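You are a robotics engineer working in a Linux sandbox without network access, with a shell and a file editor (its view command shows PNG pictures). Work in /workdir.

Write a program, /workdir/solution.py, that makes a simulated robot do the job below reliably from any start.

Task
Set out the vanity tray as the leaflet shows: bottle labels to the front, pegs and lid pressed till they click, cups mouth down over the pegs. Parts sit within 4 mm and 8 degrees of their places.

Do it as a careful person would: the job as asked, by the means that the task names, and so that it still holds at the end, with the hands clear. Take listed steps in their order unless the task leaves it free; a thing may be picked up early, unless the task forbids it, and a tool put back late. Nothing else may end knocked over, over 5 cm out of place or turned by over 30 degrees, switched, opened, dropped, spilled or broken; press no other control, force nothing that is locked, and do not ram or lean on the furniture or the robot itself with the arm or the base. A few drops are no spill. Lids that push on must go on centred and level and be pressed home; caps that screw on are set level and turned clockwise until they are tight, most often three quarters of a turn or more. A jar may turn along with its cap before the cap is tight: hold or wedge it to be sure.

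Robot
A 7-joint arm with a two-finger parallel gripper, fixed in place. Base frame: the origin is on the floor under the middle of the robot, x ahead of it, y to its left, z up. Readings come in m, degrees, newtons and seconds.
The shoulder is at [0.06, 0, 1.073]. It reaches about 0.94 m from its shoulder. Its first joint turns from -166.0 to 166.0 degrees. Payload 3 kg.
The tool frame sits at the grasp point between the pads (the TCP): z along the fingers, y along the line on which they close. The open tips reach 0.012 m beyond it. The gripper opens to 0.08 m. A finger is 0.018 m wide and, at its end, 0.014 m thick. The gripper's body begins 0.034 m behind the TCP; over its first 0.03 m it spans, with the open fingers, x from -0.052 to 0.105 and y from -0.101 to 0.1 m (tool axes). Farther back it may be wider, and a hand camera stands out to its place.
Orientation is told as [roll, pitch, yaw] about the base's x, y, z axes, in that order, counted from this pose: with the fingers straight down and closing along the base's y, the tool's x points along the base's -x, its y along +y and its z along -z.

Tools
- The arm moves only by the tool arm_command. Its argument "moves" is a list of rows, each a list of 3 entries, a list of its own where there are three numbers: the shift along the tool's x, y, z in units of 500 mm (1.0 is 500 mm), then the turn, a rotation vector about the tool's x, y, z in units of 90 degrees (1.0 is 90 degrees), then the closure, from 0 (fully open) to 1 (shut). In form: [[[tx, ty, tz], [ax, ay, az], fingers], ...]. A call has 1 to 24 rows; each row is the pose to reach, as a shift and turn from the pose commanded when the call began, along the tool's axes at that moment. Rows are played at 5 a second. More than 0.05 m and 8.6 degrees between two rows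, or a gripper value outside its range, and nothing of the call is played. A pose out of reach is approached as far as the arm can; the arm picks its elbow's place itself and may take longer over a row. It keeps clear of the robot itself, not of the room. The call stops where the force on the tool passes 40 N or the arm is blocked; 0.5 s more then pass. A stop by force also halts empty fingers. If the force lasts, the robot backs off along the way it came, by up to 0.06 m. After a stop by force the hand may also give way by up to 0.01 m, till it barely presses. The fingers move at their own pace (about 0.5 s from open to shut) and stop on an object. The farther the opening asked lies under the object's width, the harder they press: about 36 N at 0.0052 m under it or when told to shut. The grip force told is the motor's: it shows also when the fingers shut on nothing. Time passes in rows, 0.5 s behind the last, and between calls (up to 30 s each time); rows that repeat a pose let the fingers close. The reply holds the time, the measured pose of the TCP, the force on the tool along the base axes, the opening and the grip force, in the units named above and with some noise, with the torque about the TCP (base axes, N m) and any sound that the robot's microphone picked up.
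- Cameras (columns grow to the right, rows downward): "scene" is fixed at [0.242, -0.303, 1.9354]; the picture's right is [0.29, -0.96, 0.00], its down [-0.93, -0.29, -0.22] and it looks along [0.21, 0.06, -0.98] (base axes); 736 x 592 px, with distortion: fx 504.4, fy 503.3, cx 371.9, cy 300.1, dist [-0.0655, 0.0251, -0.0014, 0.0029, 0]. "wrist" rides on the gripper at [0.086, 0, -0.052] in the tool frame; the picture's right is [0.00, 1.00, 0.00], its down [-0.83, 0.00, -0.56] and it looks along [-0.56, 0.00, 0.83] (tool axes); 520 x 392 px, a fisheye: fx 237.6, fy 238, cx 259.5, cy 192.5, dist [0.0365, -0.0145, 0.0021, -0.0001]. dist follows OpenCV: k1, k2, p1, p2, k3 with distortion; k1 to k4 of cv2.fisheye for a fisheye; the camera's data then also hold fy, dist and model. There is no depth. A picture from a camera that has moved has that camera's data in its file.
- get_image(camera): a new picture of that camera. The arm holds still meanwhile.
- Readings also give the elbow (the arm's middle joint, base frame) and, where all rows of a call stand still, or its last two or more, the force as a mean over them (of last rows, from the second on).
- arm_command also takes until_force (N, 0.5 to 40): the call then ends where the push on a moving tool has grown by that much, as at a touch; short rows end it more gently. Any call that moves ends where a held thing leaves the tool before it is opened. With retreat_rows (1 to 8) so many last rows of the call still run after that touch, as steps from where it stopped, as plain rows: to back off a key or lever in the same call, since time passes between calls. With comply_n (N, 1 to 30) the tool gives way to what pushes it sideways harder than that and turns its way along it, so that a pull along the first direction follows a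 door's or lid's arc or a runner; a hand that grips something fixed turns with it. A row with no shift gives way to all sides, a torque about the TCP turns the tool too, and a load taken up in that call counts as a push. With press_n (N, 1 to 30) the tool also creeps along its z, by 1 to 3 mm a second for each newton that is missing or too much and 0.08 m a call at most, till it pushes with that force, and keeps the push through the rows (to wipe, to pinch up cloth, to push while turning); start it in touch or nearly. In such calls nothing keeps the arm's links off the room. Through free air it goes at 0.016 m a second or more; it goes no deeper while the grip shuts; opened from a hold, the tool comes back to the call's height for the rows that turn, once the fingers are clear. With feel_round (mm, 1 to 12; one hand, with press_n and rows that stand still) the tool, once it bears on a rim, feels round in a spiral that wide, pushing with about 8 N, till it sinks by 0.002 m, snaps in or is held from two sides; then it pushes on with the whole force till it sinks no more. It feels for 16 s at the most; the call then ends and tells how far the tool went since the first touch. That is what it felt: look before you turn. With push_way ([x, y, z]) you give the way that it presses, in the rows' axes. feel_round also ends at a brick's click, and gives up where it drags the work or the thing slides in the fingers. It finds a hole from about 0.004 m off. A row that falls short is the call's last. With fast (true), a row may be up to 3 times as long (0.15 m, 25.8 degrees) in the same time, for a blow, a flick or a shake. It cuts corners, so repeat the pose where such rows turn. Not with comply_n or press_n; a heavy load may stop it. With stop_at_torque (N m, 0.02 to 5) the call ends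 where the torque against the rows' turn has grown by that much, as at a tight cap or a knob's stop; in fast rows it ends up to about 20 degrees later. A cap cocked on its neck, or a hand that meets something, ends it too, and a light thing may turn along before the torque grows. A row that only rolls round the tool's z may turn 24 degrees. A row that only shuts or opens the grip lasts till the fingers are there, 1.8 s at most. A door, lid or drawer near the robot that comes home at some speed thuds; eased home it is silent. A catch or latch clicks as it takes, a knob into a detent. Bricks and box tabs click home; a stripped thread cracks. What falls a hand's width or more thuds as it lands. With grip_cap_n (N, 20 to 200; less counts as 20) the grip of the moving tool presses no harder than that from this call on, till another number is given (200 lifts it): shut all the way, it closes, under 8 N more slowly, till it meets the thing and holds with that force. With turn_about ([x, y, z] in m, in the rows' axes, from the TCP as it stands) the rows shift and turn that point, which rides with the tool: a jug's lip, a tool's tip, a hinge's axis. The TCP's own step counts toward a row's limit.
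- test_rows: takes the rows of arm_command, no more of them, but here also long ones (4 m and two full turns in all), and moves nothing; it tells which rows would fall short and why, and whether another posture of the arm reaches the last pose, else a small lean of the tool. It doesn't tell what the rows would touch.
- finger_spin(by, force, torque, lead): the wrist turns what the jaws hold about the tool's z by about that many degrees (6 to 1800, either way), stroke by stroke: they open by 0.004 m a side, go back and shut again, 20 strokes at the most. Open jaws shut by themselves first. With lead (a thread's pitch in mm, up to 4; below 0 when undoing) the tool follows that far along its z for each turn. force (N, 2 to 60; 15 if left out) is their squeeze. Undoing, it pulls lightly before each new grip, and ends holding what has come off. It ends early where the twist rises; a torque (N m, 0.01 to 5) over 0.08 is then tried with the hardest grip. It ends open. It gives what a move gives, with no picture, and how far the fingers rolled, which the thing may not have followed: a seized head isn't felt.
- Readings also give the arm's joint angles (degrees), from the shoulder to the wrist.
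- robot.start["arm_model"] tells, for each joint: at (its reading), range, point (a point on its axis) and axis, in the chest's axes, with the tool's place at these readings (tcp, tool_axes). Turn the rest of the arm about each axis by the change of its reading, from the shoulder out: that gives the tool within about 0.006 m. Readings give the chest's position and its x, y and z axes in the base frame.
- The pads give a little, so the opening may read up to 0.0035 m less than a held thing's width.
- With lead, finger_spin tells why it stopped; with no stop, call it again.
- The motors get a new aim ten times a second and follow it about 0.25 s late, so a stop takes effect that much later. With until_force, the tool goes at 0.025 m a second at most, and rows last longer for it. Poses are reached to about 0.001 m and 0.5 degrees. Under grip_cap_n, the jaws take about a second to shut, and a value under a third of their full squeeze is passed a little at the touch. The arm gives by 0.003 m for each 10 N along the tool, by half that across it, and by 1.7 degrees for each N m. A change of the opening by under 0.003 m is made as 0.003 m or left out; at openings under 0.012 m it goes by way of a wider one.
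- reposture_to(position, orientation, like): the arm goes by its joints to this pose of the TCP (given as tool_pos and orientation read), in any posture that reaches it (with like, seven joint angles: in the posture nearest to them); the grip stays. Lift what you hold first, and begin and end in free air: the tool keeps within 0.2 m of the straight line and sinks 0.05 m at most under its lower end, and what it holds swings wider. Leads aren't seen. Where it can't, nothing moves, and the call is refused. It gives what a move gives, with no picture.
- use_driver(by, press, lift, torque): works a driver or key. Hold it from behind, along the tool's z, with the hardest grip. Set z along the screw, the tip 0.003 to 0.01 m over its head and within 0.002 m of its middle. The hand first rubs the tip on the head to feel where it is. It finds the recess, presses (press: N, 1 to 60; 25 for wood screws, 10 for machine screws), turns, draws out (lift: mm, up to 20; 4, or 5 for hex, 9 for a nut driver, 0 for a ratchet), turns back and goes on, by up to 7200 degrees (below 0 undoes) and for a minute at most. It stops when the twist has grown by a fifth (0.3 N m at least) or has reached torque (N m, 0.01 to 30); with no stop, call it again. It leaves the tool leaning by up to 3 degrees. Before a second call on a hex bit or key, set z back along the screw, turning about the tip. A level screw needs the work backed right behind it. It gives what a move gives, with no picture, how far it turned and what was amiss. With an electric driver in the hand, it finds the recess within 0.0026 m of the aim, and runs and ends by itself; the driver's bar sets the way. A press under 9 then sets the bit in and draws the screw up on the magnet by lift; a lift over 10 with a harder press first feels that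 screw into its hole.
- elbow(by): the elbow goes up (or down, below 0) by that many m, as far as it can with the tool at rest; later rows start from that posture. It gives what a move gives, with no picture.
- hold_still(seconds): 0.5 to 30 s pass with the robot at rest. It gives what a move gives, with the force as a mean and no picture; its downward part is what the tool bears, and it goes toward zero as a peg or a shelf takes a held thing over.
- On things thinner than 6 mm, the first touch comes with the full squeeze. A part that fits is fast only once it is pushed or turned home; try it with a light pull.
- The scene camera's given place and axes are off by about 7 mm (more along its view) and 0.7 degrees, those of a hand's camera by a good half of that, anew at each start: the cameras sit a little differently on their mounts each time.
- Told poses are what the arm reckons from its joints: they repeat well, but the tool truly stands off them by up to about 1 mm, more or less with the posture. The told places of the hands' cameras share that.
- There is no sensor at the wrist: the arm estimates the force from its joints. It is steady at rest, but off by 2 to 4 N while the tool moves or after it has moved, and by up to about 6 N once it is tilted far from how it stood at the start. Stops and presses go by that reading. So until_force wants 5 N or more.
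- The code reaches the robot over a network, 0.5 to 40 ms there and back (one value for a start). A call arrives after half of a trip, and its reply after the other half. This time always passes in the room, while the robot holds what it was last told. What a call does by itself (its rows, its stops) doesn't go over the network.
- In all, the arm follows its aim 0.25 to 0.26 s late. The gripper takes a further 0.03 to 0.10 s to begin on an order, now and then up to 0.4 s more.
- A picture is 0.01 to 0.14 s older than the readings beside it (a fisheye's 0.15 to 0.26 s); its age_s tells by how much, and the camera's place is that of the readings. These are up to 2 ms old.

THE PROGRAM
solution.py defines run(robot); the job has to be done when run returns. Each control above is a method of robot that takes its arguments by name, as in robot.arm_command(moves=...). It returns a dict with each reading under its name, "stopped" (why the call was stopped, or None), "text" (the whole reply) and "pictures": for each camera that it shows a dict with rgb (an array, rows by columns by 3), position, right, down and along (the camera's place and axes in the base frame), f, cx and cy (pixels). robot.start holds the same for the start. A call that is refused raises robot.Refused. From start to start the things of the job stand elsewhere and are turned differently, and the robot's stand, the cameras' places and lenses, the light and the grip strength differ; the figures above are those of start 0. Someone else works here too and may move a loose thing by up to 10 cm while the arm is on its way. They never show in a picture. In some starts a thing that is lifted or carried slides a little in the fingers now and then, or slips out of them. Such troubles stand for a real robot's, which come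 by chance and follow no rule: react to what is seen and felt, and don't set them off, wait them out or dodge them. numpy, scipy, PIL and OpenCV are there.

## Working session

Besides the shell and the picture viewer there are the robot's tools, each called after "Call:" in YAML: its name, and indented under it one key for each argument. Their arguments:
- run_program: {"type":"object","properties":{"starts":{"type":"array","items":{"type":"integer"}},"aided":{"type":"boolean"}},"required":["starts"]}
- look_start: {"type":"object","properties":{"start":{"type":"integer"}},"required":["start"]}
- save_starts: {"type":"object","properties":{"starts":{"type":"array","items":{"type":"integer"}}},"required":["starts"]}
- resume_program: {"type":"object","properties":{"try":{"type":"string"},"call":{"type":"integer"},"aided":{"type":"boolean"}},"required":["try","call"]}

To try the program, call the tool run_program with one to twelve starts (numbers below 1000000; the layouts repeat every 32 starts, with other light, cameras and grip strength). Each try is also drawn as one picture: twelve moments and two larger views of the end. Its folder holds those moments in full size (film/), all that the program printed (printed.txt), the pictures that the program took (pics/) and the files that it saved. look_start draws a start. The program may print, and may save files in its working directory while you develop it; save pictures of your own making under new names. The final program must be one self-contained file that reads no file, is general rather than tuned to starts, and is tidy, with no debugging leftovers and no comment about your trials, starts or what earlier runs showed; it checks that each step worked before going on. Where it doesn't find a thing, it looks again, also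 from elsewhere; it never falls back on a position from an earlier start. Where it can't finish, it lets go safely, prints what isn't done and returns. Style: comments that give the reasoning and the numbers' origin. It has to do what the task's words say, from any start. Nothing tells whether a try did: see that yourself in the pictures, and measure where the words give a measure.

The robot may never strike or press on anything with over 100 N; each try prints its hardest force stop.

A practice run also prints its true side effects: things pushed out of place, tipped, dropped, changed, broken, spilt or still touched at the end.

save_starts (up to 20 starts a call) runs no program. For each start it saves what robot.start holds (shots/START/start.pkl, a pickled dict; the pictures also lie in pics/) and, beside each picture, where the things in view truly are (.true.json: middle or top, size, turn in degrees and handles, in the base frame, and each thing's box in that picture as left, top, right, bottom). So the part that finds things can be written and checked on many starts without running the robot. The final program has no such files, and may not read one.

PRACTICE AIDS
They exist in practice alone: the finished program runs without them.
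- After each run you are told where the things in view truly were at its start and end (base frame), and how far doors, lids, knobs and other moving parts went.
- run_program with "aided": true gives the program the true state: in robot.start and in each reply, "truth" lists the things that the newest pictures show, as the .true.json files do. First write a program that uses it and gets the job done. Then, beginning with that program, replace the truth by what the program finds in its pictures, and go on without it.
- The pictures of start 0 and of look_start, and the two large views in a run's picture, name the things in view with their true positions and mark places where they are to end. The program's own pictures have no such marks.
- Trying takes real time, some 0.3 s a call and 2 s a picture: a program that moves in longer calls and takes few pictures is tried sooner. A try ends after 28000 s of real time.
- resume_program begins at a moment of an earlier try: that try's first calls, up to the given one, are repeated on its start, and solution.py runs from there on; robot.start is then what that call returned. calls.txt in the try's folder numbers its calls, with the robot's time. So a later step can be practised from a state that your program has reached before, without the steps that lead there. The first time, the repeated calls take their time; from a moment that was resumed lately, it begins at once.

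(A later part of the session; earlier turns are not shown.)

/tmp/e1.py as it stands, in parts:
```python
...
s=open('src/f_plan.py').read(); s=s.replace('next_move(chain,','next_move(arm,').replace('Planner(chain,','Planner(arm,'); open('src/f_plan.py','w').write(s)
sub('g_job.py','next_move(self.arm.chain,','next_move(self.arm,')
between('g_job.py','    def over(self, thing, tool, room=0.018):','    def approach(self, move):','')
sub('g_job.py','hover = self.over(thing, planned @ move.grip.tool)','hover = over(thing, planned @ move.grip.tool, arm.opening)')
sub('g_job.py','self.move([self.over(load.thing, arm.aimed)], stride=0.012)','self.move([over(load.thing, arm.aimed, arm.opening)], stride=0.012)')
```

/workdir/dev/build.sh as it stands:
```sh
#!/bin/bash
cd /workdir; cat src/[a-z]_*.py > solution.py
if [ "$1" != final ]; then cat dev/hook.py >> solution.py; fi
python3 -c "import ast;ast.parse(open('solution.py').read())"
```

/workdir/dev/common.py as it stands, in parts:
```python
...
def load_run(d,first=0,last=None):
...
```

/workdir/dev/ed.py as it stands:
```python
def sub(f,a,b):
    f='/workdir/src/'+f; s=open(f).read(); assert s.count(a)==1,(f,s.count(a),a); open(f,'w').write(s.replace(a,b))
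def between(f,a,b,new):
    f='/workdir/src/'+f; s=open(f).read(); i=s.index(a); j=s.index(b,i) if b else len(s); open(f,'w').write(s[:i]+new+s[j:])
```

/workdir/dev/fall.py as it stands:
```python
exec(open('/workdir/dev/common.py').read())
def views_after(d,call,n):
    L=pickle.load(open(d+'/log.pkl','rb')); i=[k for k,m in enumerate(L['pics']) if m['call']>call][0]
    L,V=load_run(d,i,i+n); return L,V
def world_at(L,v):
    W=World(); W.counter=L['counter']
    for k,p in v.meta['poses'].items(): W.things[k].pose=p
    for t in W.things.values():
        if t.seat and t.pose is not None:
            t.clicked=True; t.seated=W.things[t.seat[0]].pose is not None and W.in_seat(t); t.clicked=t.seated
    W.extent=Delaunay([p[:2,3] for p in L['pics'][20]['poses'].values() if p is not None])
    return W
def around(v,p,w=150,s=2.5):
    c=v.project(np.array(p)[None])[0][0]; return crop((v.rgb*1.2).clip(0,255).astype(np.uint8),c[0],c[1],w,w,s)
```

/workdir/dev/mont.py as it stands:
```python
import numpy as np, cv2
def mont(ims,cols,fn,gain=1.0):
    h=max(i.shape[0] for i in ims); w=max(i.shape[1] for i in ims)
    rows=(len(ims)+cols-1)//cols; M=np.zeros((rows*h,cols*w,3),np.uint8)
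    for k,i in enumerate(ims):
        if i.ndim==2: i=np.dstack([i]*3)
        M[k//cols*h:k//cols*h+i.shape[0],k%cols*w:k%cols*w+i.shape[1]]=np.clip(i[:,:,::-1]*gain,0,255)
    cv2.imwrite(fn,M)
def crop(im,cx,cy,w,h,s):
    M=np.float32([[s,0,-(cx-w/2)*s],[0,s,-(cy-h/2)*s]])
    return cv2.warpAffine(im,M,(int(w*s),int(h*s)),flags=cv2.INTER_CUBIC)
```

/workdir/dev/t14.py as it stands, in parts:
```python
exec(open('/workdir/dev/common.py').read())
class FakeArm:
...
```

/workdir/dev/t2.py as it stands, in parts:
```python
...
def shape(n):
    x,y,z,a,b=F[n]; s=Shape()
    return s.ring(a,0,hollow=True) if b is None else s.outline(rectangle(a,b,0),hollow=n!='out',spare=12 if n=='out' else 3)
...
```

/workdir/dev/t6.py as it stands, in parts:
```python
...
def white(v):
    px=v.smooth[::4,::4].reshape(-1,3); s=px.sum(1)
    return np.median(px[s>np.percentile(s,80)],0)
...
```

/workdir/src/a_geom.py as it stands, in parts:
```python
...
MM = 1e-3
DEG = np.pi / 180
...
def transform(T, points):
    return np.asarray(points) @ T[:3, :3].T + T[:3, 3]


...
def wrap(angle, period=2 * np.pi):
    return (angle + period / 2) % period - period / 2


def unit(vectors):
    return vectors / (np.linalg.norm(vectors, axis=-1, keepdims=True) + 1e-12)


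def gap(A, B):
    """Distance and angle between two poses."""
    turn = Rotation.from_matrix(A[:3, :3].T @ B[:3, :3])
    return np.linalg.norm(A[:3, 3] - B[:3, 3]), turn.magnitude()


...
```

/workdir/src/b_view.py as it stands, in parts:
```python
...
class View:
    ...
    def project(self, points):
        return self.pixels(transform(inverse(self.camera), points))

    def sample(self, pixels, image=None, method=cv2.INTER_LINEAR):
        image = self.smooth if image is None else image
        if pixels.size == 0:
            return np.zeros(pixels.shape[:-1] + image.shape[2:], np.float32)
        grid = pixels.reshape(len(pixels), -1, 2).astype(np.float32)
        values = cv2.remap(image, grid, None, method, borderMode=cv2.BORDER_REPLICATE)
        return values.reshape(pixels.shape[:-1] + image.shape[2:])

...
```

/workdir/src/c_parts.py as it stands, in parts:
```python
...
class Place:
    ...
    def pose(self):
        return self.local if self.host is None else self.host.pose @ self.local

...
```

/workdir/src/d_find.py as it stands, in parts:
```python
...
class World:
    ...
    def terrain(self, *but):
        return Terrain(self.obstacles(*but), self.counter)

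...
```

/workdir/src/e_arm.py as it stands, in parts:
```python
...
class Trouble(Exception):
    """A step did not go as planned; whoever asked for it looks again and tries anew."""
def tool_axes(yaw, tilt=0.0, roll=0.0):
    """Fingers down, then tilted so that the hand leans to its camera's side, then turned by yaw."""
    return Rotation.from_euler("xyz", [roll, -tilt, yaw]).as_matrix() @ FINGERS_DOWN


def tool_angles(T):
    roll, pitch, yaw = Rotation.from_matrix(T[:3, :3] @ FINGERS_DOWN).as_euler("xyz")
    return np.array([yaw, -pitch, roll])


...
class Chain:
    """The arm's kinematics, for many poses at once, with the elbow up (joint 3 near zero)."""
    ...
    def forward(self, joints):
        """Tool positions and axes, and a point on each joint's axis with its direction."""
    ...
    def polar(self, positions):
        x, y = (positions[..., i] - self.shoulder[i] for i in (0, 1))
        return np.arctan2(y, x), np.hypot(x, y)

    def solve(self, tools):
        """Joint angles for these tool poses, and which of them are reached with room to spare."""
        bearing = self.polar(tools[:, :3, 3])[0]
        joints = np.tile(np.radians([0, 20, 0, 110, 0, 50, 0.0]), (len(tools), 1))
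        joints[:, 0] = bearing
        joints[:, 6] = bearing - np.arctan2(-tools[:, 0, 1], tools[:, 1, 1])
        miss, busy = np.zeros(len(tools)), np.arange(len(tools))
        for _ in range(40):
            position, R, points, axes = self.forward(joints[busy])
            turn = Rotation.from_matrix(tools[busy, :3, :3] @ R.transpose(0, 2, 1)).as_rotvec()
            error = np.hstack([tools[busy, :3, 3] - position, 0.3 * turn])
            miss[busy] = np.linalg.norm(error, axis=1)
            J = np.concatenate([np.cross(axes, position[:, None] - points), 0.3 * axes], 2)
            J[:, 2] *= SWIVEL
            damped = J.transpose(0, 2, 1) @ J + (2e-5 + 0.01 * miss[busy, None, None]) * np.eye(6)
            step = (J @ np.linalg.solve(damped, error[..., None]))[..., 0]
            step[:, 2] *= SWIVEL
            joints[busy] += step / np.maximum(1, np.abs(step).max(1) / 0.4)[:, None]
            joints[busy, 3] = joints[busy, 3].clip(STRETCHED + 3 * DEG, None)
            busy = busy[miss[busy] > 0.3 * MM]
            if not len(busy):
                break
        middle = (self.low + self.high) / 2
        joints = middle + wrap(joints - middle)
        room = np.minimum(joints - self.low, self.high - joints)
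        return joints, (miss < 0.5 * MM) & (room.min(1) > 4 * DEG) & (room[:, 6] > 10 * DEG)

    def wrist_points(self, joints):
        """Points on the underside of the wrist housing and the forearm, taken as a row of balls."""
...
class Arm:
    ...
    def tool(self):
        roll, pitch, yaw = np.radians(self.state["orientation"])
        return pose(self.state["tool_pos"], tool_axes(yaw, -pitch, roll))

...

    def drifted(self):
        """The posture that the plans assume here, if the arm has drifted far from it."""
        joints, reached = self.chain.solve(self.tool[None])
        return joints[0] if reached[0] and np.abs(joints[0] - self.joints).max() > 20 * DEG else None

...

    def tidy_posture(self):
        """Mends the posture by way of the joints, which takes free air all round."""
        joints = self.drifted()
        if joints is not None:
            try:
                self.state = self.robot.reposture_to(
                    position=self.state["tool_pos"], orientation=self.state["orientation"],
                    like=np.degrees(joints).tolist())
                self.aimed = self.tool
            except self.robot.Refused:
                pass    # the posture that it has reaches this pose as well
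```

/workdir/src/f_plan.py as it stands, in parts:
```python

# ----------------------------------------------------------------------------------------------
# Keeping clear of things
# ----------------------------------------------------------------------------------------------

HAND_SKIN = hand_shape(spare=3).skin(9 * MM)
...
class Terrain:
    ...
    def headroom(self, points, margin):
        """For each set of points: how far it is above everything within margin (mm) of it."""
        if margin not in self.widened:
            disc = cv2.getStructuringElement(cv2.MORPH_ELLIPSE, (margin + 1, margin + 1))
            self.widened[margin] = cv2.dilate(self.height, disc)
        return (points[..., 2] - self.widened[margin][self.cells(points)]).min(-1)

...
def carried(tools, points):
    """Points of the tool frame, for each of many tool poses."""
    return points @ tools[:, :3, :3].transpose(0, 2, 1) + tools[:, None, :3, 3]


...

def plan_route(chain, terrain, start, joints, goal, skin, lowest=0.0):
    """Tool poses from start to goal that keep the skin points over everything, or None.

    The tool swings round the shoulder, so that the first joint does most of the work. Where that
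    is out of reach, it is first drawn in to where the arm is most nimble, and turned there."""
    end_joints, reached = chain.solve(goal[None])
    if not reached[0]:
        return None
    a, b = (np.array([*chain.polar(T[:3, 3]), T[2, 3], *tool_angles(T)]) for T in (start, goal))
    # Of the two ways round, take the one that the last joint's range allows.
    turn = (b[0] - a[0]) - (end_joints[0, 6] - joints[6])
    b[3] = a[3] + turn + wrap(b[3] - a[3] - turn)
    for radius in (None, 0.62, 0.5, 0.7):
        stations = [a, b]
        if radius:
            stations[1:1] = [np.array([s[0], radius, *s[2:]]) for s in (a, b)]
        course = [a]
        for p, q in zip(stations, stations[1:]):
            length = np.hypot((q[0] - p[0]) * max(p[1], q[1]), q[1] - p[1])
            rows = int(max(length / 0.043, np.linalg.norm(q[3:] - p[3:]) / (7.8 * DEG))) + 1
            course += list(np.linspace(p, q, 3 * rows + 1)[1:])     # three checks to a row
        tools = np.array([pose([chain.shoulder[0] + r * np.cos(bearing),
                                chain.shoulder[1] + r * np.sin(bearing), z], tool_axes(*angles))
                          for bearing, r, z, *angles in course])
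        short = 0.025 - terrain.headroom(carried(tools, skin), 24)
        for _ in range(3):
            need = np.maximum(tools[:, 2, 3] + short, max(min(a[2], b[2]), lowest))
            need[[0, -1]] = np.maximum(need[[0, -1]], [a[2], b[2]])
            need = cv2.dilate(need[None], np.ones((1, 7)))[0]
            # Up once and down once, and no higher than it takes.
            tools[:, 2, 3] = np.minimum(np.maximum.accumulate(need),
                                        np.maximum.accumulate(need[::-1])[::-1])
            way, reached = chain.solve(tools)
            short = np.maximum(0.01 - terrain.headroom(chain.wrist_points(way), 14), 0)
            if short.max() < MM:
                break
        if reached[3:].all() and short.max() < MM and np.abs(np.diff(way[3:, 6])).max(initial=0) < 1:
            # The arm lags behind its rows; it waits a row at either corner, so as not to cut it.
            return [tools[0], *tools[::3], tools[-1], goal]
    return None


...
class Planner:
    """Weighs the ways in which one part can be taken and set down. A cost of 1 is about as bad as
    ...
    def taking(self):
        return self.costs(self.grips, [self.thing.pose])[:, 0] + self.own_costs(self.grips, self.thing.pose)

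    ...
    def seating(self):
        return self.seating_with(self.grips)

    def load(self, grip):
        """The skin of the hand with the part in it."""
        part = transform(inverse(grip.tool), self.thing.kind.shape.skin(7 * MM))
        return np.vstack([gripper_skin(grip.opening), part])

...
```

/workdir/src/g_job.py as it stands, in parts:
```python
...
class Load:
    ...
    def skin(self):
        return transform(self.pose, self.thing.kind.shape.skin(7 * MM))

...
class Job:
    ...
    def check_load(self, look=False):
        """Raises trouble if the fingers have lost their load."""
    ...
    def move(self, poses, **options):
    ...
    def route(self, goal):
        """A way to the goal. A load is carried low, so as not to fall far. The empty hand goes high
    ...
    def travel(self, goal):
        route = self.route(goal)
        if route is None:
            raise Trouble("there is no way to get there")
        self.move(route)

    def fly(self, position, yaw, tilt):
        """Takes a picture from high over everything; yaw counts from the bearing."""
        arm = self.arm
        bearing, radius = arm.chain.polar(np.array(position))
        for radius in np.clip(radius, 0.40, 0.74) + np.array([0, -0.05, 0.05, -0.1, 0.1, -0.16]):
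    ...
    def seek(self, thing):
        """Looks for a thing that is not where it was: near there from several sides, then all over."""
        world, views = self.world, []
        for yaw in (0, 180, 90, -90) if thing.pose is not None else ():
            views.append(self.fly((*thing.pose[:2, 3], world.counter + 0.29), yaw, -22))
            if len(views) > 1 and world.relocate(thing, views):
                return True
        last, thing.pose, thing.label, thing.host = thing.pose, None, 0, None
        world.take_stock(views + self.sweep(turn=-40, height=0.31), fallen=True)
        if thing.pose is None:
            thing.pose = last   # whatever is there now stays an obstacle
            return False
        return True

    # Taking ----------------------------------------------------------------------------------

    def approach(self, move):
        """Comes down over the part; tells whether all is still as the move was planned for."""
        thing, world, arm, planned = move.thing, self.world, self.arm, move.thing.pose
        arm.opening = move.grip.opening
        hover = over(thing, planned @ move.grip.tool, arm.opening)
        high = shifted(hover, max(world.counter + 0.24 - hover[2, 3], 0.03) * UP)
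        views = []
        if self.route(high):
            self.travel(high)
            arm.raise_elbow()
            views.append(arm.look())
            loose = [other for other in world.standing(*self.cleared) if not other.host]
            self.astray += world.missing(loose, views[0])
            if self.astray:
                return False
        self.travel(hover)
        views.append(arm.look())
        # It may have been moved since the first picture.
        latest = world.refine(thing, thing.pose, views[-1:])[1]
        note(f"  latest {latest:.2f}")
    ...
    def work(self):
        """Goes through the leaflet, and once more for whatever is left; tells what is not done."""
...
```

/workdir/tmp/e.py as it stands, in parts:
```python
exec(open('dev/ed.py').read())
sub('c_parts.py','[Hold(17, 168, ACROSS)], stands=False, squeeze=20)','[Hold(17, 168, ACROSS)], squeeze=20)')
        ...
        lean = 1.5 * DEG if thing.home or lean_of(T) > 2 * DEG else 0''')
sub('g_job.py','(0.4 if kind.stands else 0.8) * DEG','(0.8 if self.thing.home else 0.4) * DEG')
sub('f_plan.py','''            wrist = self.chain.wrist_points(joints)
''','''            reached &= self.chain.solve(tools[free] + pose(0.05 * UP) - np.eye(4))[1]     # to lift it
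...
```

View /workdir/runs/026_start7/film.png

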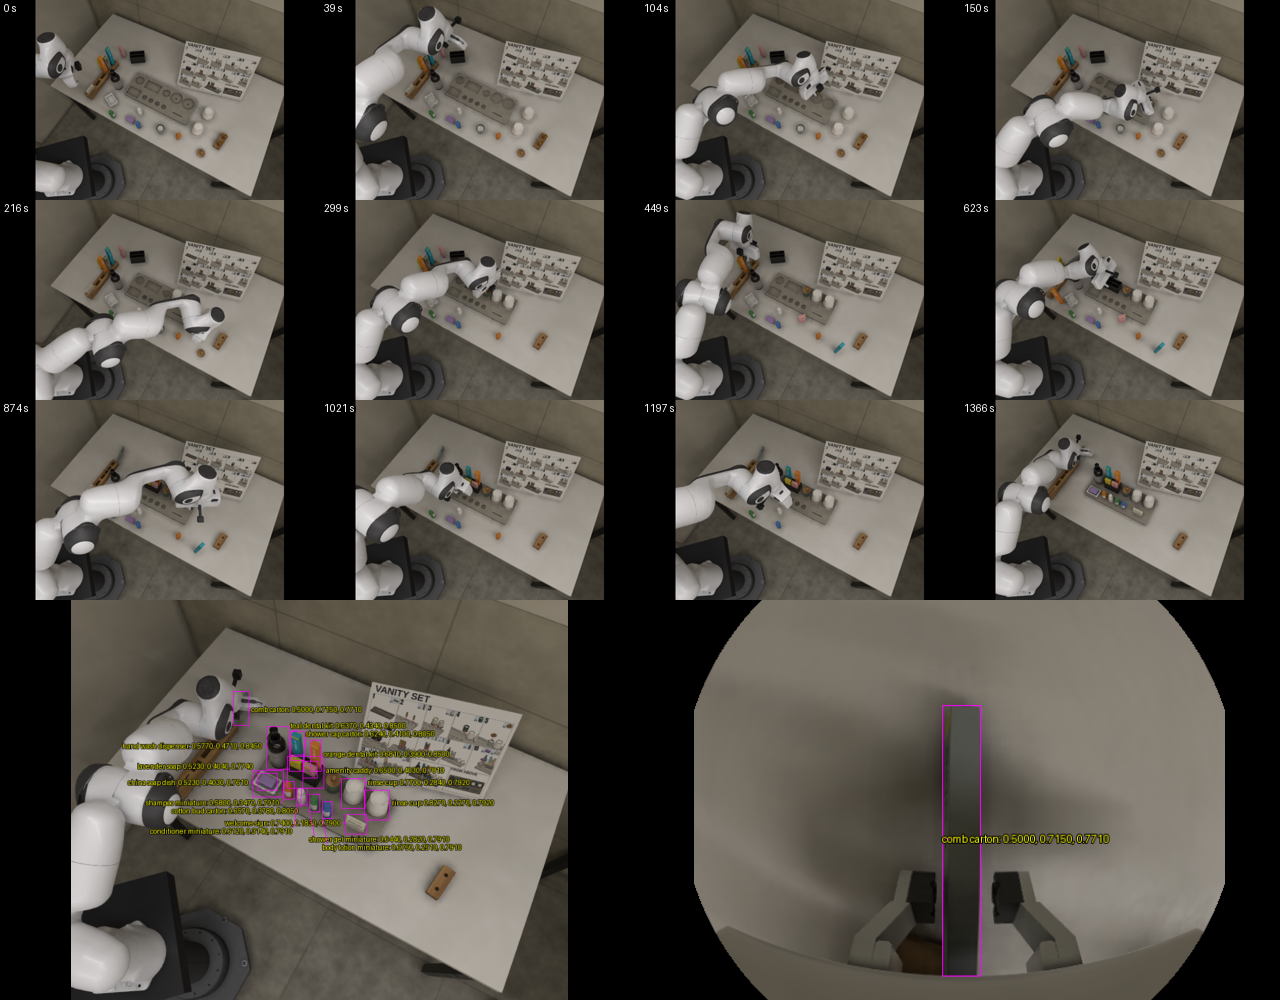

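```bash
cd /workdir && cat > dev/t40.py <<'EOF'
import sys; sys.argv=sys.argv[:1]
exec(open('/workdir/dev/t14.py').read())
exec(open('/workdir/dev/fall.py').read().split('\n',1)[1])
np.set_printoptions(precision=3,suppress=True,linewidth=200)
d='runs/026_start7'
L,V=views_after(d,278,1); W=world_at(L,V[0]); ch=Chain(L['start'])
for k in (282,283,284,285): print(k,L['calls'][k-1][2]['joint angles'],L['calls'][k-1][2]['elbow'],L['calls'][k-1][2]['tool_pos'],L['calls'][k-1][2]['orientation'])
st=L['calls'][284][2]; j=np.radians(st['joint angles'])[None]
ro,pi,ya=np.radians(st['orientation']); T=pose(st['tool_pos'],tool_axes(ya,-pi,ro)); print('planned',ch.solve(T[None])[0]/DEG)
_,_,P,A=ch.forward(j); print(P[0])
for name in ('dispenser','orange kit','teal kit','pink carton','yellow carton'):
    th=W.things[name]; sk=transform(th.pose,th.kind.shape.skin(7*MM))
    wp=ch.wrist_points(j)[0]; dd=np.linalg.norm(wp[:,None]-sk,axis=2); i,k=np.unravel_index(dd.argmin(),dd.shape)
    print(name,th.pose[:3,3],'min dist',dd.min(),'ball',i//29,sk[k],'in forearm frame',[(sk[k]-P[0,5])@a for a in (-A[0,4],A[0,5],np.cross(A[0,4],A[0,5]))])
L,V=views_after(d,160,1); W=world_at(L,V[0]); arm=FakeArm(ch); th=W.things['caddy']
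for ign in ([],['dispenser'],['pink carton'],['dispenser','pink carton'],['teal kit'],['teal kit','pink carton'],['teal kit','pink carton','dispenser'],['teal kit','comb','orange kit'],['teal kit','comb','orange kit','dispenser'],['teal kit','comb','orange kit','dispenser','pink carton','yellow carton']):
    p=Planner(arm,W,th,[W.things[n] for n in ign]); i=p.taking.argmin(); g=p.grips[i]
    print(ign,'take %.1f seat %.1f'%(p.taking.min(),p.seating.min()),'direct %.1f'%(p.taking[:,None]+p.seating).min(),(tool_angles(g.tool)/DEG).round(),g.tool[:3,3]*1000)
EOF
python3 dev/t40.py
```

```text
282 [57.5, 47.1, -19.6, 87.9, -23.6, 48.9, -74.8] [0.2362, 0.225, 1.231] [0.6362, 0.4176, 0.8463] [0.1, 31.8, 134.7]
283 [56.9, 49.3, -19.1, 86.6, -23.7, 47.0, -73.4] [0.2409, 0.2281, 1.2201] [0.6396, 0.4225, 0.83] [-1.4, 31.5, 133.7]
284 [56.7, 49.2, -18.9, 86.8, -24.0, 46.9, -73.5] [0.242, 0.228, 1.2199] [0.6397, 0.4213, 0.8287] [-1.2, 31.5, 134.1]
285 [56.5, 49.3, -18.7, 86.6, -24.2, 47.0, -73.4] [0.2431, 0.2279, 1.2201] [0.6399, 0.4222, 0.8286] [-1.2, 31.5, 134.1]
planned [[ 43.431  47.731  -2.031  85.426 -39.506  51.624 -65.932]]
[[0.06  0.    1.073]
 [0.06  0.    1.073]
 [0.192 0.2   1.279]
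 [0.242 0.228 1.22 ]
 [0.517 0.422 1.017]
 [0.517 0.422 1.017]
 [0.602 0.458 0.914]]
dispenser [0.434 0.482 0.739] min dist 0.005134912517027328 ball 2 [0.44  0.478 0.928] in forearm frame [np.float64(-0.03245078914003971), np.float64(0.12567550942986894), np.float64(-0.005018491943540449)]
orange kit [0.311 0.395 0.739] min dist 0.0794138810555129 ball 3 [0.325 0.404 0.929] in forearm frame [np.float64(0.06822816205201913), np.float64(0.1849782588212013), np.float64(-0.07613630258278589)]
teal kit [ 0.776 -0.054  0.739] min dist 0.4819125160153502 ball 0 [ 0.785 -0.04   0.929] in forearm frame [np.float64(-0.0556998918464578), np.float64(-0.34021507969490694), np.float64(-0.4172223887209622)]
pink carton [0.64  0.169 0.739] min dist 0.2629659431287039 ball 0 [0.62  0.178 0.839] in forearm frame [np.float64(-0.09433749185590361), np.float64(-0.08429395438269052), np.float64(-0.2932292942744758)]
yellow carton [0.354 0.661 0.738] min dist 0.19425103989777956 ball 2 [0.352 0.639 0.838] in forearm frame [np.float64(-0.0987935056587591), np.float64(0.30111538635536844), np.float64(0.07587591891490422)]
[] take inf seat 0.0 direct inf [ 0. -0.  0.] [ 0.  0. 56.]
['dispenser'] take inf seat 0.0 direct inf [ 0. -0.  0.] [ 0.  0. 56.]
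['pink carton'] take inf seat 0.0 direct inf [ 0. -0.  0.] [ 0.  0. 56.]
['dispenser', 'pink carton'] take inf seat 0.0 direct inf [ 0. -0.  0.] [ 0.  0. 56.]
['teal kit'] take inf seat 0.0 direct inf [ 0. -0.  0.] [ 0.  0. 56.]
['teal kit', 'pink carton'] take inf seat 0.0 direct inf [ 0. -0.  0.] [ 0.  0. 56.]
['teal kit', 'pink carton', 'dispenser'] take inf seat 0.0 direct inf [ 0. -0.  0.] [ 0.  0. 56.]
['teal kit', 'comb', 'orange kit'] take inf seat 0.0 direct inf [ 0. -0.  0.] [ 0.  0. 56.]
['teal kit', 'comb', 'orange kit', 'dispenser'] take inf seat 0.0 direct inf [ 0. -0.  0.] [ 0.  0. 56.]
['teal kit', 'comb', 'orange kit', 'dispenser', 'pink carton', 'yellow carton'] take 7.2 seat 0.0 direct 7.5 [180. -32.   0.] [-42.      0.     58.946]
```

View /workdir/runs/026_start7/film/07_623s.png

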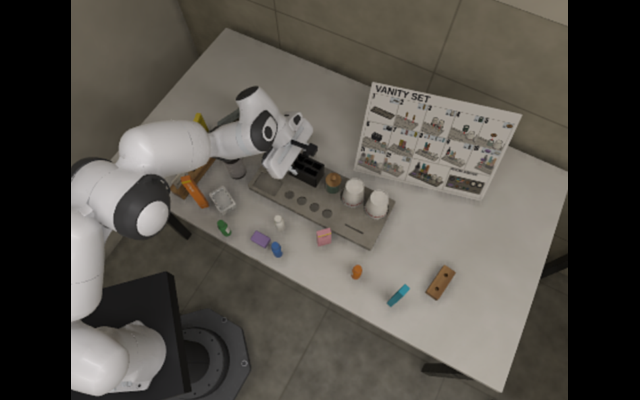

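```bash
cd /workdir && cat dev/calls.py | head -20; python3 dev/calls.py runs/026_start7 226 243 2>&1 | cut -c1-260; cat runs/026_start7/printed.txt | head
```

```text
import sys,pickle,numpy as np
L=pickle.load(open(sys.argv[1]+'/log.pkl','rb')); a,b=int(sys.argv[2]),int(sys.argv[3])
np.set_printoptions(precision=1,suppress=True)
for i,(n,kw,o) in enumerate(L['calls'],1+L.get('base',0)):
    if a<=i<=b:
        if n=='get_image': print(i,'picture'); continue
        print(i,n[:7],len(kw.get('moves',[])),{k:v for k,v in kw.items() if k not in('moves','push_way')},np.array(kw['moves'][-1][0])*500 if 'moves' in kw else '',o['tool_pos'],o['orientation'],o['ft_force'],o['width'],o['gripper_force'],(o['stopped'] or '')[:60],o.get('heard',''))
226 arm_com 7 {} [22.3 -0.1 48.2] [0.4038, 0.6169, 0.9257] [-0.3, -24.0, -135.0] [-2.2, -1.0, 0.1] 0.0255 0.1  
227 picture
228 arm_com 2 {} [-1.6  0.7  1.2] [0.4034, 0.6156, 0.9258] [-0.1, -23.3, -136.1] [-1.9, -0.6, 1.0] 0.0255 0.1  
229 arm_com 11 {'until_force': 8} [14.2  0.1 33.5] [0.4029, 0.615, 0.8898] [-0.1, -23.3, -136.1] [-1.0, -1.3, 1.4] 0.0255 0.0  
230 arm_com 2 {'grip_cap_n': 20} [ 0. -0.  0.] [0.4028, 0.615, 0.8899] [-0.1, -23.3, -136.1] [-1.1, -1.3, 1.5] 0.0126 14.6  
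231 picture
232 arm_com 18 {} [-214.9   94.2   55.4] [0.4012, 0.6137, 1.0173] [0.1, -23.3, -136.3] [-2.2, 0.2, 0.5] 0.0124 20.6  
233 arm_com 15 {} [-162.3   94.8  172. ] [0.401, 0.6124, 1.021] [0.0, -23.3, -136.3] [-1.4, -0.2, 0.8] 0.0124 21.4  
234 arm_com 15 {} [-159.8   94.3  174.8] [0.4006, 0.6111, 1.0269] [0.1, -23.3, -136.3] [-0.8, 0.2, 1.2] 0.0124 20.9  
235 arm_com 24 {'until_force': 6} [38.  -0.2 88.2] [0.4005, 0.6115, 0.9312] [0.1, -23.4, -136.3] [-0.3, 0.1, 2.1] 0.0124 20.6  
236 arm_com 13 {'until_force': 6} [18.1  0.2 42.2] [0.4006, 0.6118, 0.9197] [0.0, -23.4, -136.3] [-0.8, -1.0, 1.9] 0.0124 21.1 stopped in row 5: the force on the tool changed by as much a 
237 arm_com 12 {'until_force': 6} [13.5  0.2 31.9] [0.4009, 0.611, 0.9198] [0.0, -23.4, -136.3] [-1.7, -0.3, 1.0] 0.0124 20.6 stopped in row 5: the force on the tool changed by as much a 
238 arm_com 2 {} [0. 0. 0.] [0.4009, 0.611, 0.9197] [0.0, -23.4, -136.3] [-1.6, -0.3, 0.4] 0.0254 0.1  
239 arm_com 5 {} [-14.5   0.  -33.6] [0.3996, 0.6107, 0.9564] [0.0, -23.4, -136.3] [-1.7, -0.8, 0.3] 0.0254 0.0  
240 arm_com 2 {} [-0.  0.  0.] [0.4007, 0.6104, 0.956] [0.0, -23.4, -136.3] [-1.9, -0.9, 0.3] 0.0334 0.0  
241 arm_com 2 {} [-1.2  0.  -2.8] [0.4007, 0.6105, 0.9595] [0.0, -23.4, -136.3] [-2.1, -0.6, 0.4] 0.0334 0.0  
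242 arm_com 24 {} [-68.1  14.2 -46.4] [0.3779, 0.5705, 1.029] [-0.1, 19.6, 68.1] [-1.9, -1.6, 0.5] 0.0334 0.1  
243 arm_com 4 {} [ 2.2 -0.1  0.8] [0.377, 0.5679, 1.0289] [0.0, 21.9, 61.1] [-0.8, -1.5, 1.0] 0.0334 0.1  
caddy: the arm did not get there (out of reach).
While putting the comb back: there is no way to get there.
comb: the hand met something on its way down.
comb: the hand met something on its way down.
comb: the hand met something on its way down.
comb: the hand met something on its way down.
comb: the hand met something on its way down.
soap: the soap slipped out of the fingers.
comb: the hand met something on its way down.
Traceback (most recent call last):
```

```bash
cd /workdir && cat > /tmp/e2.py <<'EOF'
exec(open('dev/ed.py').read())
between('f_plan.py','def plan_route(chain, terrain,','''

# ----------------------------------------------------------------------------------------------
# Choosing grips''','''def plan_route(chain, terrain, start, joints, goal, skin, lowest=0.0):
    """Tool poses from start to goal that keep the skin points over everything, or None.

    The tool swings round the shoulder, so that the first joint does most of the work. Where that
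    is out of reach, it is first drawn in to where the arm is most nimble, and turned there. Where it
    can't rise over its neighbours at either end, it slips out between them."""
    end_joints, reached = chain.solve(goal[None])
    if not reached[0]:
        return None
    a, b = (np.array([*chain.polar(T[:3, 3]), T[2, 3], *tool_angles(T)]) for T in (start, goal))
    # Of the two ways round, take the one that the last joint's range allows.
    turn = (b[0] - a[0]) - (end_joints[0, 6] - joints[6])
    b[3] = a[3] + turn + wrap(b[3] - a[3] - turn)
    for slip, radius in product((False, True), (None, 0.62, 0.5, 0.7)):
        stations = [a, b]
        if radius:
            stations[1:1] = [np.array([s[0], radius, *s[2:]]) for s in (a, b)]
        course = [a]
        for p, q in zip(stations, stations[1:]):
            length = np.hypot((q[0] - p[0]) * max(p[1], q[1]), q[1] - p[1])
            rows = int(max(length / 0.043, np.linalg.norm(q[3:] - p[3:]) / (7.8 * DEG))) + 1
            course += list(np.linspace(p, q, 3 * rows + 1)[1:])     # three checks to a row
        tools = np.array([pose([chain.shoulder[0] + r * np.cos(bearing),
                                chain.shoulder[1] + r * np.sin(bearing), z], tool_axes(*angles))
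                          for bearing, r, z, *angles in course])
        points = carried(tools, skin)
        short = 0.025 - terrain.headroom(points, 24)
        if slip:
            away = np.minimum(*(np.linalg.norm((points - end)[..., :2], axis=2).max(1) for end in points[[0, -1]]))
            for margin in (14, 8, 4, 2):
                short[away < 6 * margin * MM] = 0.018 - terrain.headroom(points[away < 6 * margin * MM], margin)
        for _ in range(3):
            need = np.maximum(tools[:, 2, 3] + short, max(min(a[2], b[2]), lowest))
            need[[0, -1]] = np.maximum(need[[0, -1]], [a[2], b[2]])
            need = cv2.dilate(need[None], np.ones((1, 7)))[0]
            # Up once and down once, and no higher than it takes.
            tools[:, 2, 3] = np.minimum(np.maximum.accumulate(need),
                                        np.maximum.accumulate(need[::-1])[::-1])
            way, reached = chain.solve(tools, spare=np.arange(len(tools)) > 2)
            short = np.maximum(0.01 - terrain.headroom(chain.wrist_points(way), 14), 0)
            if short.max() < MM:
                break
        reached[:3] |= tools[0, 2, 3] < a[2] + 5 * MM       # where it is, it can be
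        if reached.all() and short.max() < MM and np.abs(np.diff(way[3:, 6])).max(initial=0) < 1:
            # The arm lags behind its rows; it waits a row at either corner, so as not to cut it.
            return [tools[0], *tools[::3], tools[-1], goal]
    return None
''')
sub('e_arm.py','''    def solve(self, tools):
        """Joint angles for these tool poses, and which of them are reached with room to spare."""''','''    def solve(self, tools, spare=True):
        """Joint angles for these tool poses, and which of them are reached, with room to spare."""''')
sub('e_arm.py','(room.min(1) > 4 * DEG) & (room[:, 6] > 10 * DEG)','(room.min(1) > spare * 4 * DEG) & (room[:, 6] > spare * 10 * DEG)')
between('e_arm.py','    def drifted(self):','    def tidy_posture(self):','''    def drifted(self, by):
        """The posture that the plans assume here, if a joint has drifted from it by so many degrees."""
        joints, reached = self.chain.solve(self.tool[None])
        return joints[0] if reached[0] and np.abs(joints[0] - self.joints).max() > by * DEG else None

    def raise_elbow(self):
        """Mends the posture with the tool at rest: the wrist's housing swings with the elbow."""
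        if abs(self.joints[2]) > 8 * DEG and self.drifted(8) is not None:
            try:
                self.state = self.robot.elbow(by=0.3)
                self.aimed = self.tool
            except self.robot.Refused:
                pass    # it is as high as it gets

''')
sub('e_arm.py','joints = self.drifted()\n','joints = self.drifted(20)\n')
EOF
python3 /tmp/e2.py && dev/build.sh && cat > dev/t41.py <<'EOF'
exec(open('/workdir/dev/common.py').read())
np.set_printoptions(precision=1,suppress=True,linewidth=200)
for d in sorted(glob.glob('runs/02[46]_start*')):
    L=pickle.load(open(d+'/log.pkl','rb')); ch=Chain(L['start']); out=[]; n=0; dr=[]
    for i,(name,kw,o) in enumerate(L['calls']):
        if name=='elbow':
            p=[c for c in L['calls'][:i] if 'joint angles' in c[2]][-1][2]
            out.append('%d>%d(%.1fmm %.0fs)'%(p['joint angles'][2],o['joint angles'][2],1000*np.linalg.norm(np.subtract(p['tool_pos'],o['tool_pos'])),o['clock']-p['clock']))
        if kw.get('until_force'): dr.append(abs(o['joint angles'][2]))
    print(d,np.percentile(dr,[50,75,90,100]),' '.join(out))
EOF
python3 dev/t41.py; (python3 dev/t14.py 7 9 3 > /tmp/a.txt 2>&1 & python3 dev/t14.py 2 8 11 1 > /tmp/b.txt 2>&1; wait); cat /tmp/a.txt /tmp/b.txt
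```

```text
runs/024_start12 [ 8.7 11.1 18.6 25.7] 18>3(0.6mm 1s) -21>-21(0.1mm 1s) -23>-14(0.6mm 1s) -23>-10(0.4mm 1s) 28>28(0.0mm 1s) -22>-10(0.3mm 1s) 25>12(0.5mm 1s) 24>24(0.2mm 1s) 22>22(0.0mm 1s) -16>-3(0.7mm 1s) -18>-2(0.4mm 1s) -20>-20(0.1mm 1s) -23>-8(0.1mm 1s)
runs/024_start13 [12.  21.8 23.9 35.1] -20>-20(0.0mm 1s) -25>-25(0.1mm 1s) 24>24(0.1mm 1s) 32>32(0.1mm 1s) 32>24(0.3mm 1s) 47>47(0.2mm 1s) 44>25(0.1mm 1s) -22>-22(0.1mm 1s) 22>22(0.0mm 1s) 40>26(0.2mm 1s) -21>-21(0.1mm 1s) -28>-28(0.0mm 1s) -29>-29(0.2mm 1s) -27>-27(0.1mm 1s)
runs/024_start14 [11.7 18.3 23.9 42.1] -20>-20(0.1mm 1s) -28>-20(0.3mm 2s) -31>-31(0.1mm 1s) -30>-24(0.2mm 1s) -45>-21(0.5mm 1s) -45>-37(0.1mm 1s) -26>-26(0.1mm 1s) 24>24(0.1mm 1s) 21>21(0.1mm 1s) 32>18(0.5mm 1s) 33>24(0.2mm 1s) 27>27(0.0mm 1s) 20>20(0.1mm 1s) -32>-5(0.5mm 1s) 21>21(0.0mm 1s) 28>13(0.2mm 1s) 38>38(0.2mm 1s) 35>35(0.0mm 1s) -23>-23(0.0mm 1s) -43>-15(0.4mm 1s)
runs/024_start15 [ 6.3 10.1 15.5 28.5] -23>-13(0.2mm 1s) 22>22(0.1mm 1s) 23>23(0.1mm 1s) 28>17(0.4mm 1s) 20>20(0.0mm 1s) -18>-18(0.1mm 1s) -28>-22(0.4mm 1s) 21>21(0.1mm 1s) -33>-33(0.0mm 1s) -38>-38(0.1mm 1s) 26>26(0.1mm 1s)
runs/026_start2 [12.3 17.7 23.5 37.1] -44>-20(0.2mm 1s) 21>10(0.2mm 1s) -42>-18(0.7mm 1s) -24>-13(0.1mm 1s) 23>23(0.1mm 1s) 21>21(0.1mm 1s) 59>32(0.5mm 1s) -24>-24(0.0mm 1s) -23>-23(0.1mm 1s)
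runs/026_start3 [11.5 17.6 21.7 46.4] -29>-29(0.2mm 1s) -24>-24(0.0mm 1s) -24>-13(0.5mm 1s) -20>-20(0.0mm 1s) 22>22(0.1mm 1s) 50>29(0.2mm 1s) 37>37(0.1mm 1s) 29>29(0.1mm 1s) 28>28(0.0mm 1s) 22>22(0.1mm 1s) 30>30(0.1mm 1s) -22>-22(0.1mm 1s) -19>-19(0.1mm 1s) -20>-20(0.0mm 1s) -46>-46(0.1mm 1s) -44>-20(0.2mm 1s)
runs/026_start7 [12.1 16.4 18.8 27.6] -32>-11(1.2mm 1s) 18>8(0.8mm 1s) -22>-15(0.4mm 1s) -23>-8(0.4mm 1s) -31>-21(0.5mm 1s) 24>24(0.1mm 1s) 24>5(1.0mm 1s) -48>-27(1.2mm 1s) -27>-27(0.1mm 1s) -28>-19(0.5mm 1s) -36>-30(0.1mm 1s) -35>-25(0.1mm 1s) -50>-27(0.5mm 1s) -26>-17(0.2mm 1s) -25>-17(0.2mm 1s) 31>2(0.4mm 1s)
runs/026_start9 [13.8 19.4 22.1 37. ] -21>-10(0.9mm 1s) -25>-25(0.1mm 1s) -20>-20(0.2mm 1s) -29>-29(0.0mm 1s) -25>-25(0.1mm 1s) 28>28(0.1mm 1s) 33>27(0.3mm 1s) 26>26(0.2mm 1s) 44>22(0.8mm 1s) -23>-23(0.1mm 1s) 21>21(0.0mm 1s) -34>-29(0.2mm 1s) -44>-27(0.5mm 1s) -54>-54(0.0mm 1s) -37>-4(0.3mm 2s) 42>35(0.1mm 1s) 37>25(0.3mm 1s) 25>25(0.1mm 1s) 25>25(0.1mm 1s) 22>22(0.1mm 1s) 21>21(0.2mm 1s) 52>52(0.1mm 1s)
7 53s r=0.69 [caddy: pink carton a 8.0 t-16]; [caddy: teal kit a 8.5 t-0]; [caddy: comb a 26.8 t24]; [caddy: orange kit a 24.0 t-0]; caddy 9.2 t-32; [soap: soap a 5.9 t-24]; soap 1.8 t16
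9 19s r=0.57 [pink carton: pink carton a 10.7 t32]; pink carton 0.3 t-0; soap 7.5 t8
3 15s r=0.49 comb 7.1 t-40; [dish: dish a 7.5 t-16]; dish 3.3 t8; [soap: soap a 12.8 t-40]; soap 4.9 t16; body lotion 8.3 t32
2 63s r=0.64 [right peg: right cup a 0.0 t-0]; right peg 9.8 t-48
8 19s r=0.54 [caddy: caddy a 7.4 t32]; caddy 0.0 t-0; soap 8.0 t16
11 16s r=0.55 [soap: conditioner a 1.0 t-16]; [soap: soap a 6.4 t-24]; soap 2.0 t16
1 13s r=0.62 [caddy: caddy a 10.1 t-40]; caddy 0.0 t-0
```

```bash
cd /workdir && cat > dev/t42.py <<'EOF'
exec(open('/workdir/dev/common.py').read())
np.set_printoptions(precision=1,suppress=True,linewidth=200)
k=0
for d in sorted(glob.glob('runs/02[46]_start*')):
    L=pickle.load(open(d+'/log.pkl','rb')); ch=Chain(L['start'])
    for i,(name,kw,o) in enumerate(L['calls']):
        if name=='reposture_to':
            p=[c for c in L['calls'][:i] if 'joint angles' in c[2]][-1][2]; k+=1
            a,b=np.radians(p['joint angles']),np.radians(o['joint angles']); P=ch.forward(np.linspace(a,b,11))[0]
            if k%3==0: print(d[-8:],(a-b)/DEG,'miss',np.abs(np.array(kw['like'])-o['joint angles']).max().round(1),'dev %.1f'%(1000*np.linalg.norm(P-P[0],axis=1).max()),'end %.1f'%(1000*np.linalg.norm(np.subtract(p['tool_pos'],o['tool_pos']))),'%.1fs'%(o['clock']-p['clock']))
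print(k,o['text'][:300]); print([o['text'][:400] for n,kw,o in L['calls'] if n=='reposture_to'][0]); print([o['text'][:300] for n,kw,o in L['calls'] if n=='elbow'][1])
EOF
python3 dev/t42.py
```

```text
_start12 [ 13.9   1.5 -20.9   0.8  14.6  -2.6  -6.8] miss 0.3 dev 6.2 end 0.5 1.4s
_start13 [ 22.8   0.4 -23.1   0.    2.3   0.1  -1.7] miss 1.3 dev 1.2 end 0.2 1.6s
_start14 [-116.4  -39.9  106.8   -1.1   22.7    4.4  -18.4] miss 1.8 dev 148.9 end 0.6 4.0s
_start15 [ 33.2  -4.2 -35.8  -1.1 -27.9   2.9  20. ] miss 2.1 dev 8.4 end 0.6 1.8s
6_start2 [-19.8   0.5  20.4   0.   -4.9   0.3   3.4] miss 0.2 dev 1.3 end 0.4 1.2s
6_start3 [ 24.2  -2.  -25.7  -0.5 -18.6   1.4  13.3] miss 0.4 dev 4.4 end 0.2 1.4s
6_start3 [-32.2  -2.7  29.6  -0.1   8.    0.6  -7.7] miss 1.0 dev 5.3 end 0.1 1.6s
6_start3 [-17.5  -0.5  17.3   0.3   2.6  -0.8  -1.8] miss 5.9 dev 0.9 end 0.6 1.5s
6_start7 [ 18.6   1.4 -21.7  -0.2   9.5   0.5  -5.7] miss 0.2 dev 4.3 end 0.4 1.4s
6_start7 [ 19.5   1.  -22.5  -0.1   6.    0.3  -4.2] miss 1.3 dev 3.2 end 0.4 1.4s
6_start7 [-25.6   3.1  28.1  -0.5 -18.5   1.8  11.9] miss 3.7 dev 8.4 end 0.9 1.5s
6_start9 [-21.2   0.9  22.1  -0.3  -6.7   0.5   4.4] miss 0.6 dev 2.7 end 0.2 1.2s
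6_start9 [0. 0. 0. 0. 0. 0. 0.] miss 42.6 dev 0.0 end 0.1 2.0s
41 taken
clock: 34.7
tool_pos: [0.4604, 0.5334, 1.08]
orientation: [0.1, 22.1, -132.0]
ft_force: [0.4, -1.8, 0.4]
moment: [0.17, 0.2, 0.01]
width: 0.0802
gripper_force: 0.0
joint angles: [53.0, 10.2, 0.5, 111.3, -3.7, 36.5, -172.1]
elbow: [0.1421, 0.11, 1.3689]
chest position: [-0.0, 0.0002, 1.0732]
chest axes: [[1.0, 0.0, 0.0], [0.0, 1.0, 0.0], [0.0, 0.0, 1.0]]
clock: 181.1
tool_pos: [0.7091, 0.0064, 0.9806]
orientation: [-0.1, 0.1, -44.7]
ft_force: [0.3, -0.6, 1.5]
moment: [0.12, 0.24, -0.03]
width: 0.0707
gripper_force: 0.0
joint angles: [23.4, 24.6, -25.8, 101.2, 12.5, 57.1, 37.5]
elbow: [0.257, 0.046, 1.3289]
out of reach, approached as far as the arm 
```

```bash
cd /workdir && cat > /tmp/e3.py <<'EOF'
exec(open('dev/ed.py').read())
between('e_arm.py','    def drifted(self, by):',None,'''    def tidy_posture(self):
        """Goes back to the posture that the plans assume, since the wrist's housing swings with
        the elbow. With joint steps of 30 degrees, the tool strays by about 8 mm on the way."""
        for _ in range(4):
            joints, reached = self.chain.solve(self.tool[None])
            drift = joints[0] - self.joints
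            if not reached[0] or np.abs(drift).max() < 14 * DEG:
                return
            like = self.joints + drift / max(np.abs(drift).max() / (30 * DEG), 1)
            try:
                self.state = self.robot.reposture_to(position=self.state["tool_pos"], like=np.degrees(like).tolist(),
                                                     orientation=self.state["orientation"])
            except self.robot.Refused:
                return      # the posture that it has reaches this pose as well
            self.aimed = self.tool
''')
sub('g_job.py','''            raise Trouble("there is no way to get there")
        self.move(route)
''','''            raise Trouble("there is no way to get there")
        self.move(route[:-1])
        self.arm.tidy_posture()     # here it still has room all round
        self.check_load()
        if gap(self.arm.aimed, goal)[0] > 3 * MM:
            self.move([goal])
''')
sub('g_job.py','''            self.travel(high)
            arm.raise_elbow()
''','''            self.travel(high)
''')
sub('g_job.py','''                return False
        self.travel(hover)
''','''                return False
            self.move([hover])
        else:
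            self.travel(hover)
''')
sub('g_job.py','''0.04))
        arm.raise_elbow()
''','''0.04))
''')
sub('f_plan.py','''            short = np.maximum(0.01 - terrain.headroom(chain.wrist_points(way), 14), 0)
''','''            short = np.maximum((0.01 if slip else 0.025) - terrain.headroom(chain.wrist_points(way), 14 if slip else 24), 0)
''')
EOF
python3 /tmp/e3.py; grep -n "raise_elbow\|drifted(" src/*.py; dev/build.sh; cat > dev/t43.py <<'EOF'
exec(open('/workdir/dev/fall.py').read())
ims=[]
L,V=views_after('runs/026_start2',467,2)
for v in V: ims.append(around(v,(0.367,0.308,0.741),110,3))
L,V=views_after('runs/026_start2',458,3)
for v in V[:1]: ims.append(around(v,(0.264,0.348,0.8),110,3))
L,V=load_run('runs/026_start2',5,14)
for v in V:
    if v.project(np.array([[0.264,0.348,0.8]]))[1][0] and np.linalg.norm(v.eye-[0.264,0.348,0.8])<0.45: ims.append(around(v,(0.264,0.348,0.8),110,3))
print(len(ims),[i.shape for i in ims])
ims=[cv2.resize(i,(330,330)) for i in ims][:8]; ims+=[0*ims[0]]*(-len(ims)%4)
cv2.imwrite('tmp/o.png',np.vstack([np.hstack(ims[i:i+4]) for i in range(0,len(ims),4)])[...,::-1])
EOF
python3 dev/t43.py
```

```text
5 [(330, 330, 3), (330, 330, 3), (330, 330, 3), (330, 330, 3), (330, 330, 3)]
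```

View /workdir/tmp/o.png

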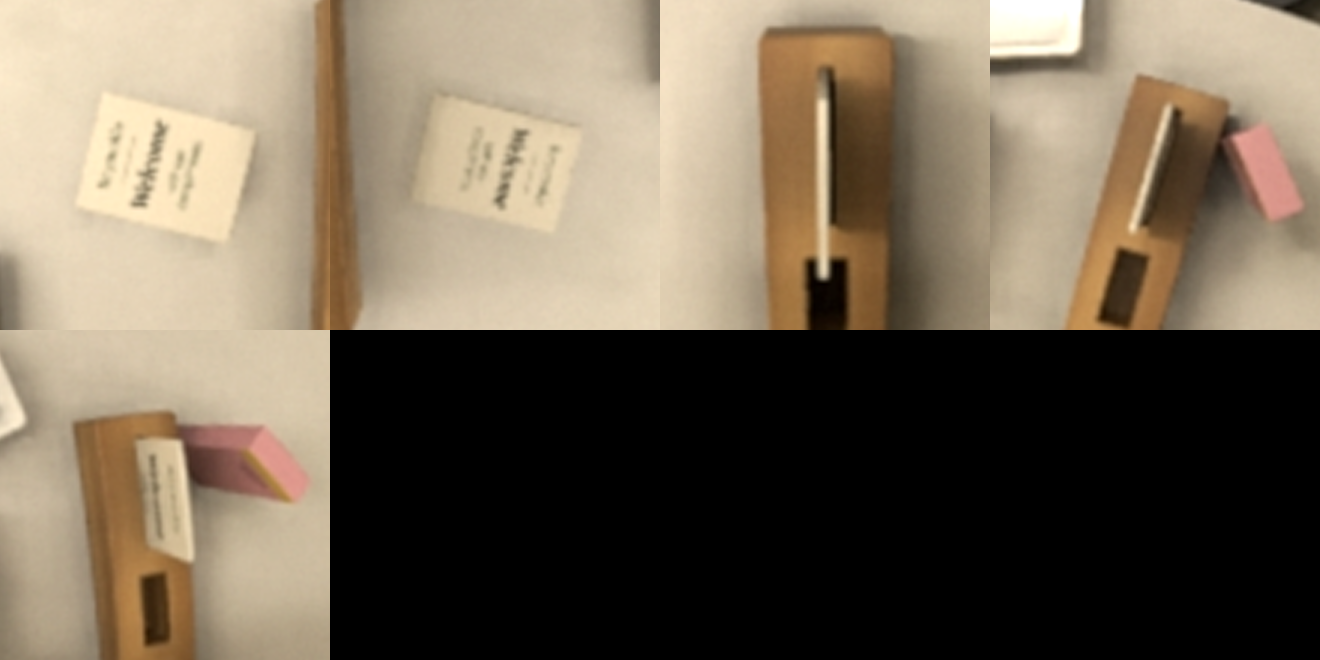

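```bash
cd /workdir && cat > dev/t44.py <<'EOF'
exec(open('/workdir/dev/fall.py').read())
best={1:[], -1:[]}
x,z=np.meshgrid(np.linspace(-33,33,165),np.linspace(83,-3,215))
for d in ['runs/026_start2','runs/026_start3','runs/026_start9','runs/024_start13']:
    L=pickle.load(open(d+'/log.pkl','rb')); c={1:[],-1:[]}
    for i,m in enumerate(L['pics']):
        T=m['poses']['sign']
        if T is None or m['holding']=='sign': continue
        cam=m['tool']@L['mount']; mid=transform(T,(0,0,0.055)); s=cam[:3,3]-mid
        if unit(-s)@cam[:3,2]<0.62: continue
        for side in (1,-1): c[side].append((side*T[:3,1]@unit(s)/(s@s),i))
    for side in (1,-1):
        for sc,i in sorted(c[side])[::-1][:2]:
            _,V=load_run(d,i,i+1); v=V[0]; T=v.meta['poses']['sign']
            P=transform(T,np.stack([-side*x,0*x+side*1.5,z],-1)*MM); im=v.sample(v.project(P)[0],v.rgb,cv2.INTER_CUBIC)
            best[side].append((im*220/v.white.max()).clip(0,255).astype(np.uint8))
cv2.imwrite('tmp/o.png',np.vstack([np.hstack(best[s]) for s in (-1,1)])[...,::-1])
EOF
python3 dev/t44.py
```

```text
(no output)
```

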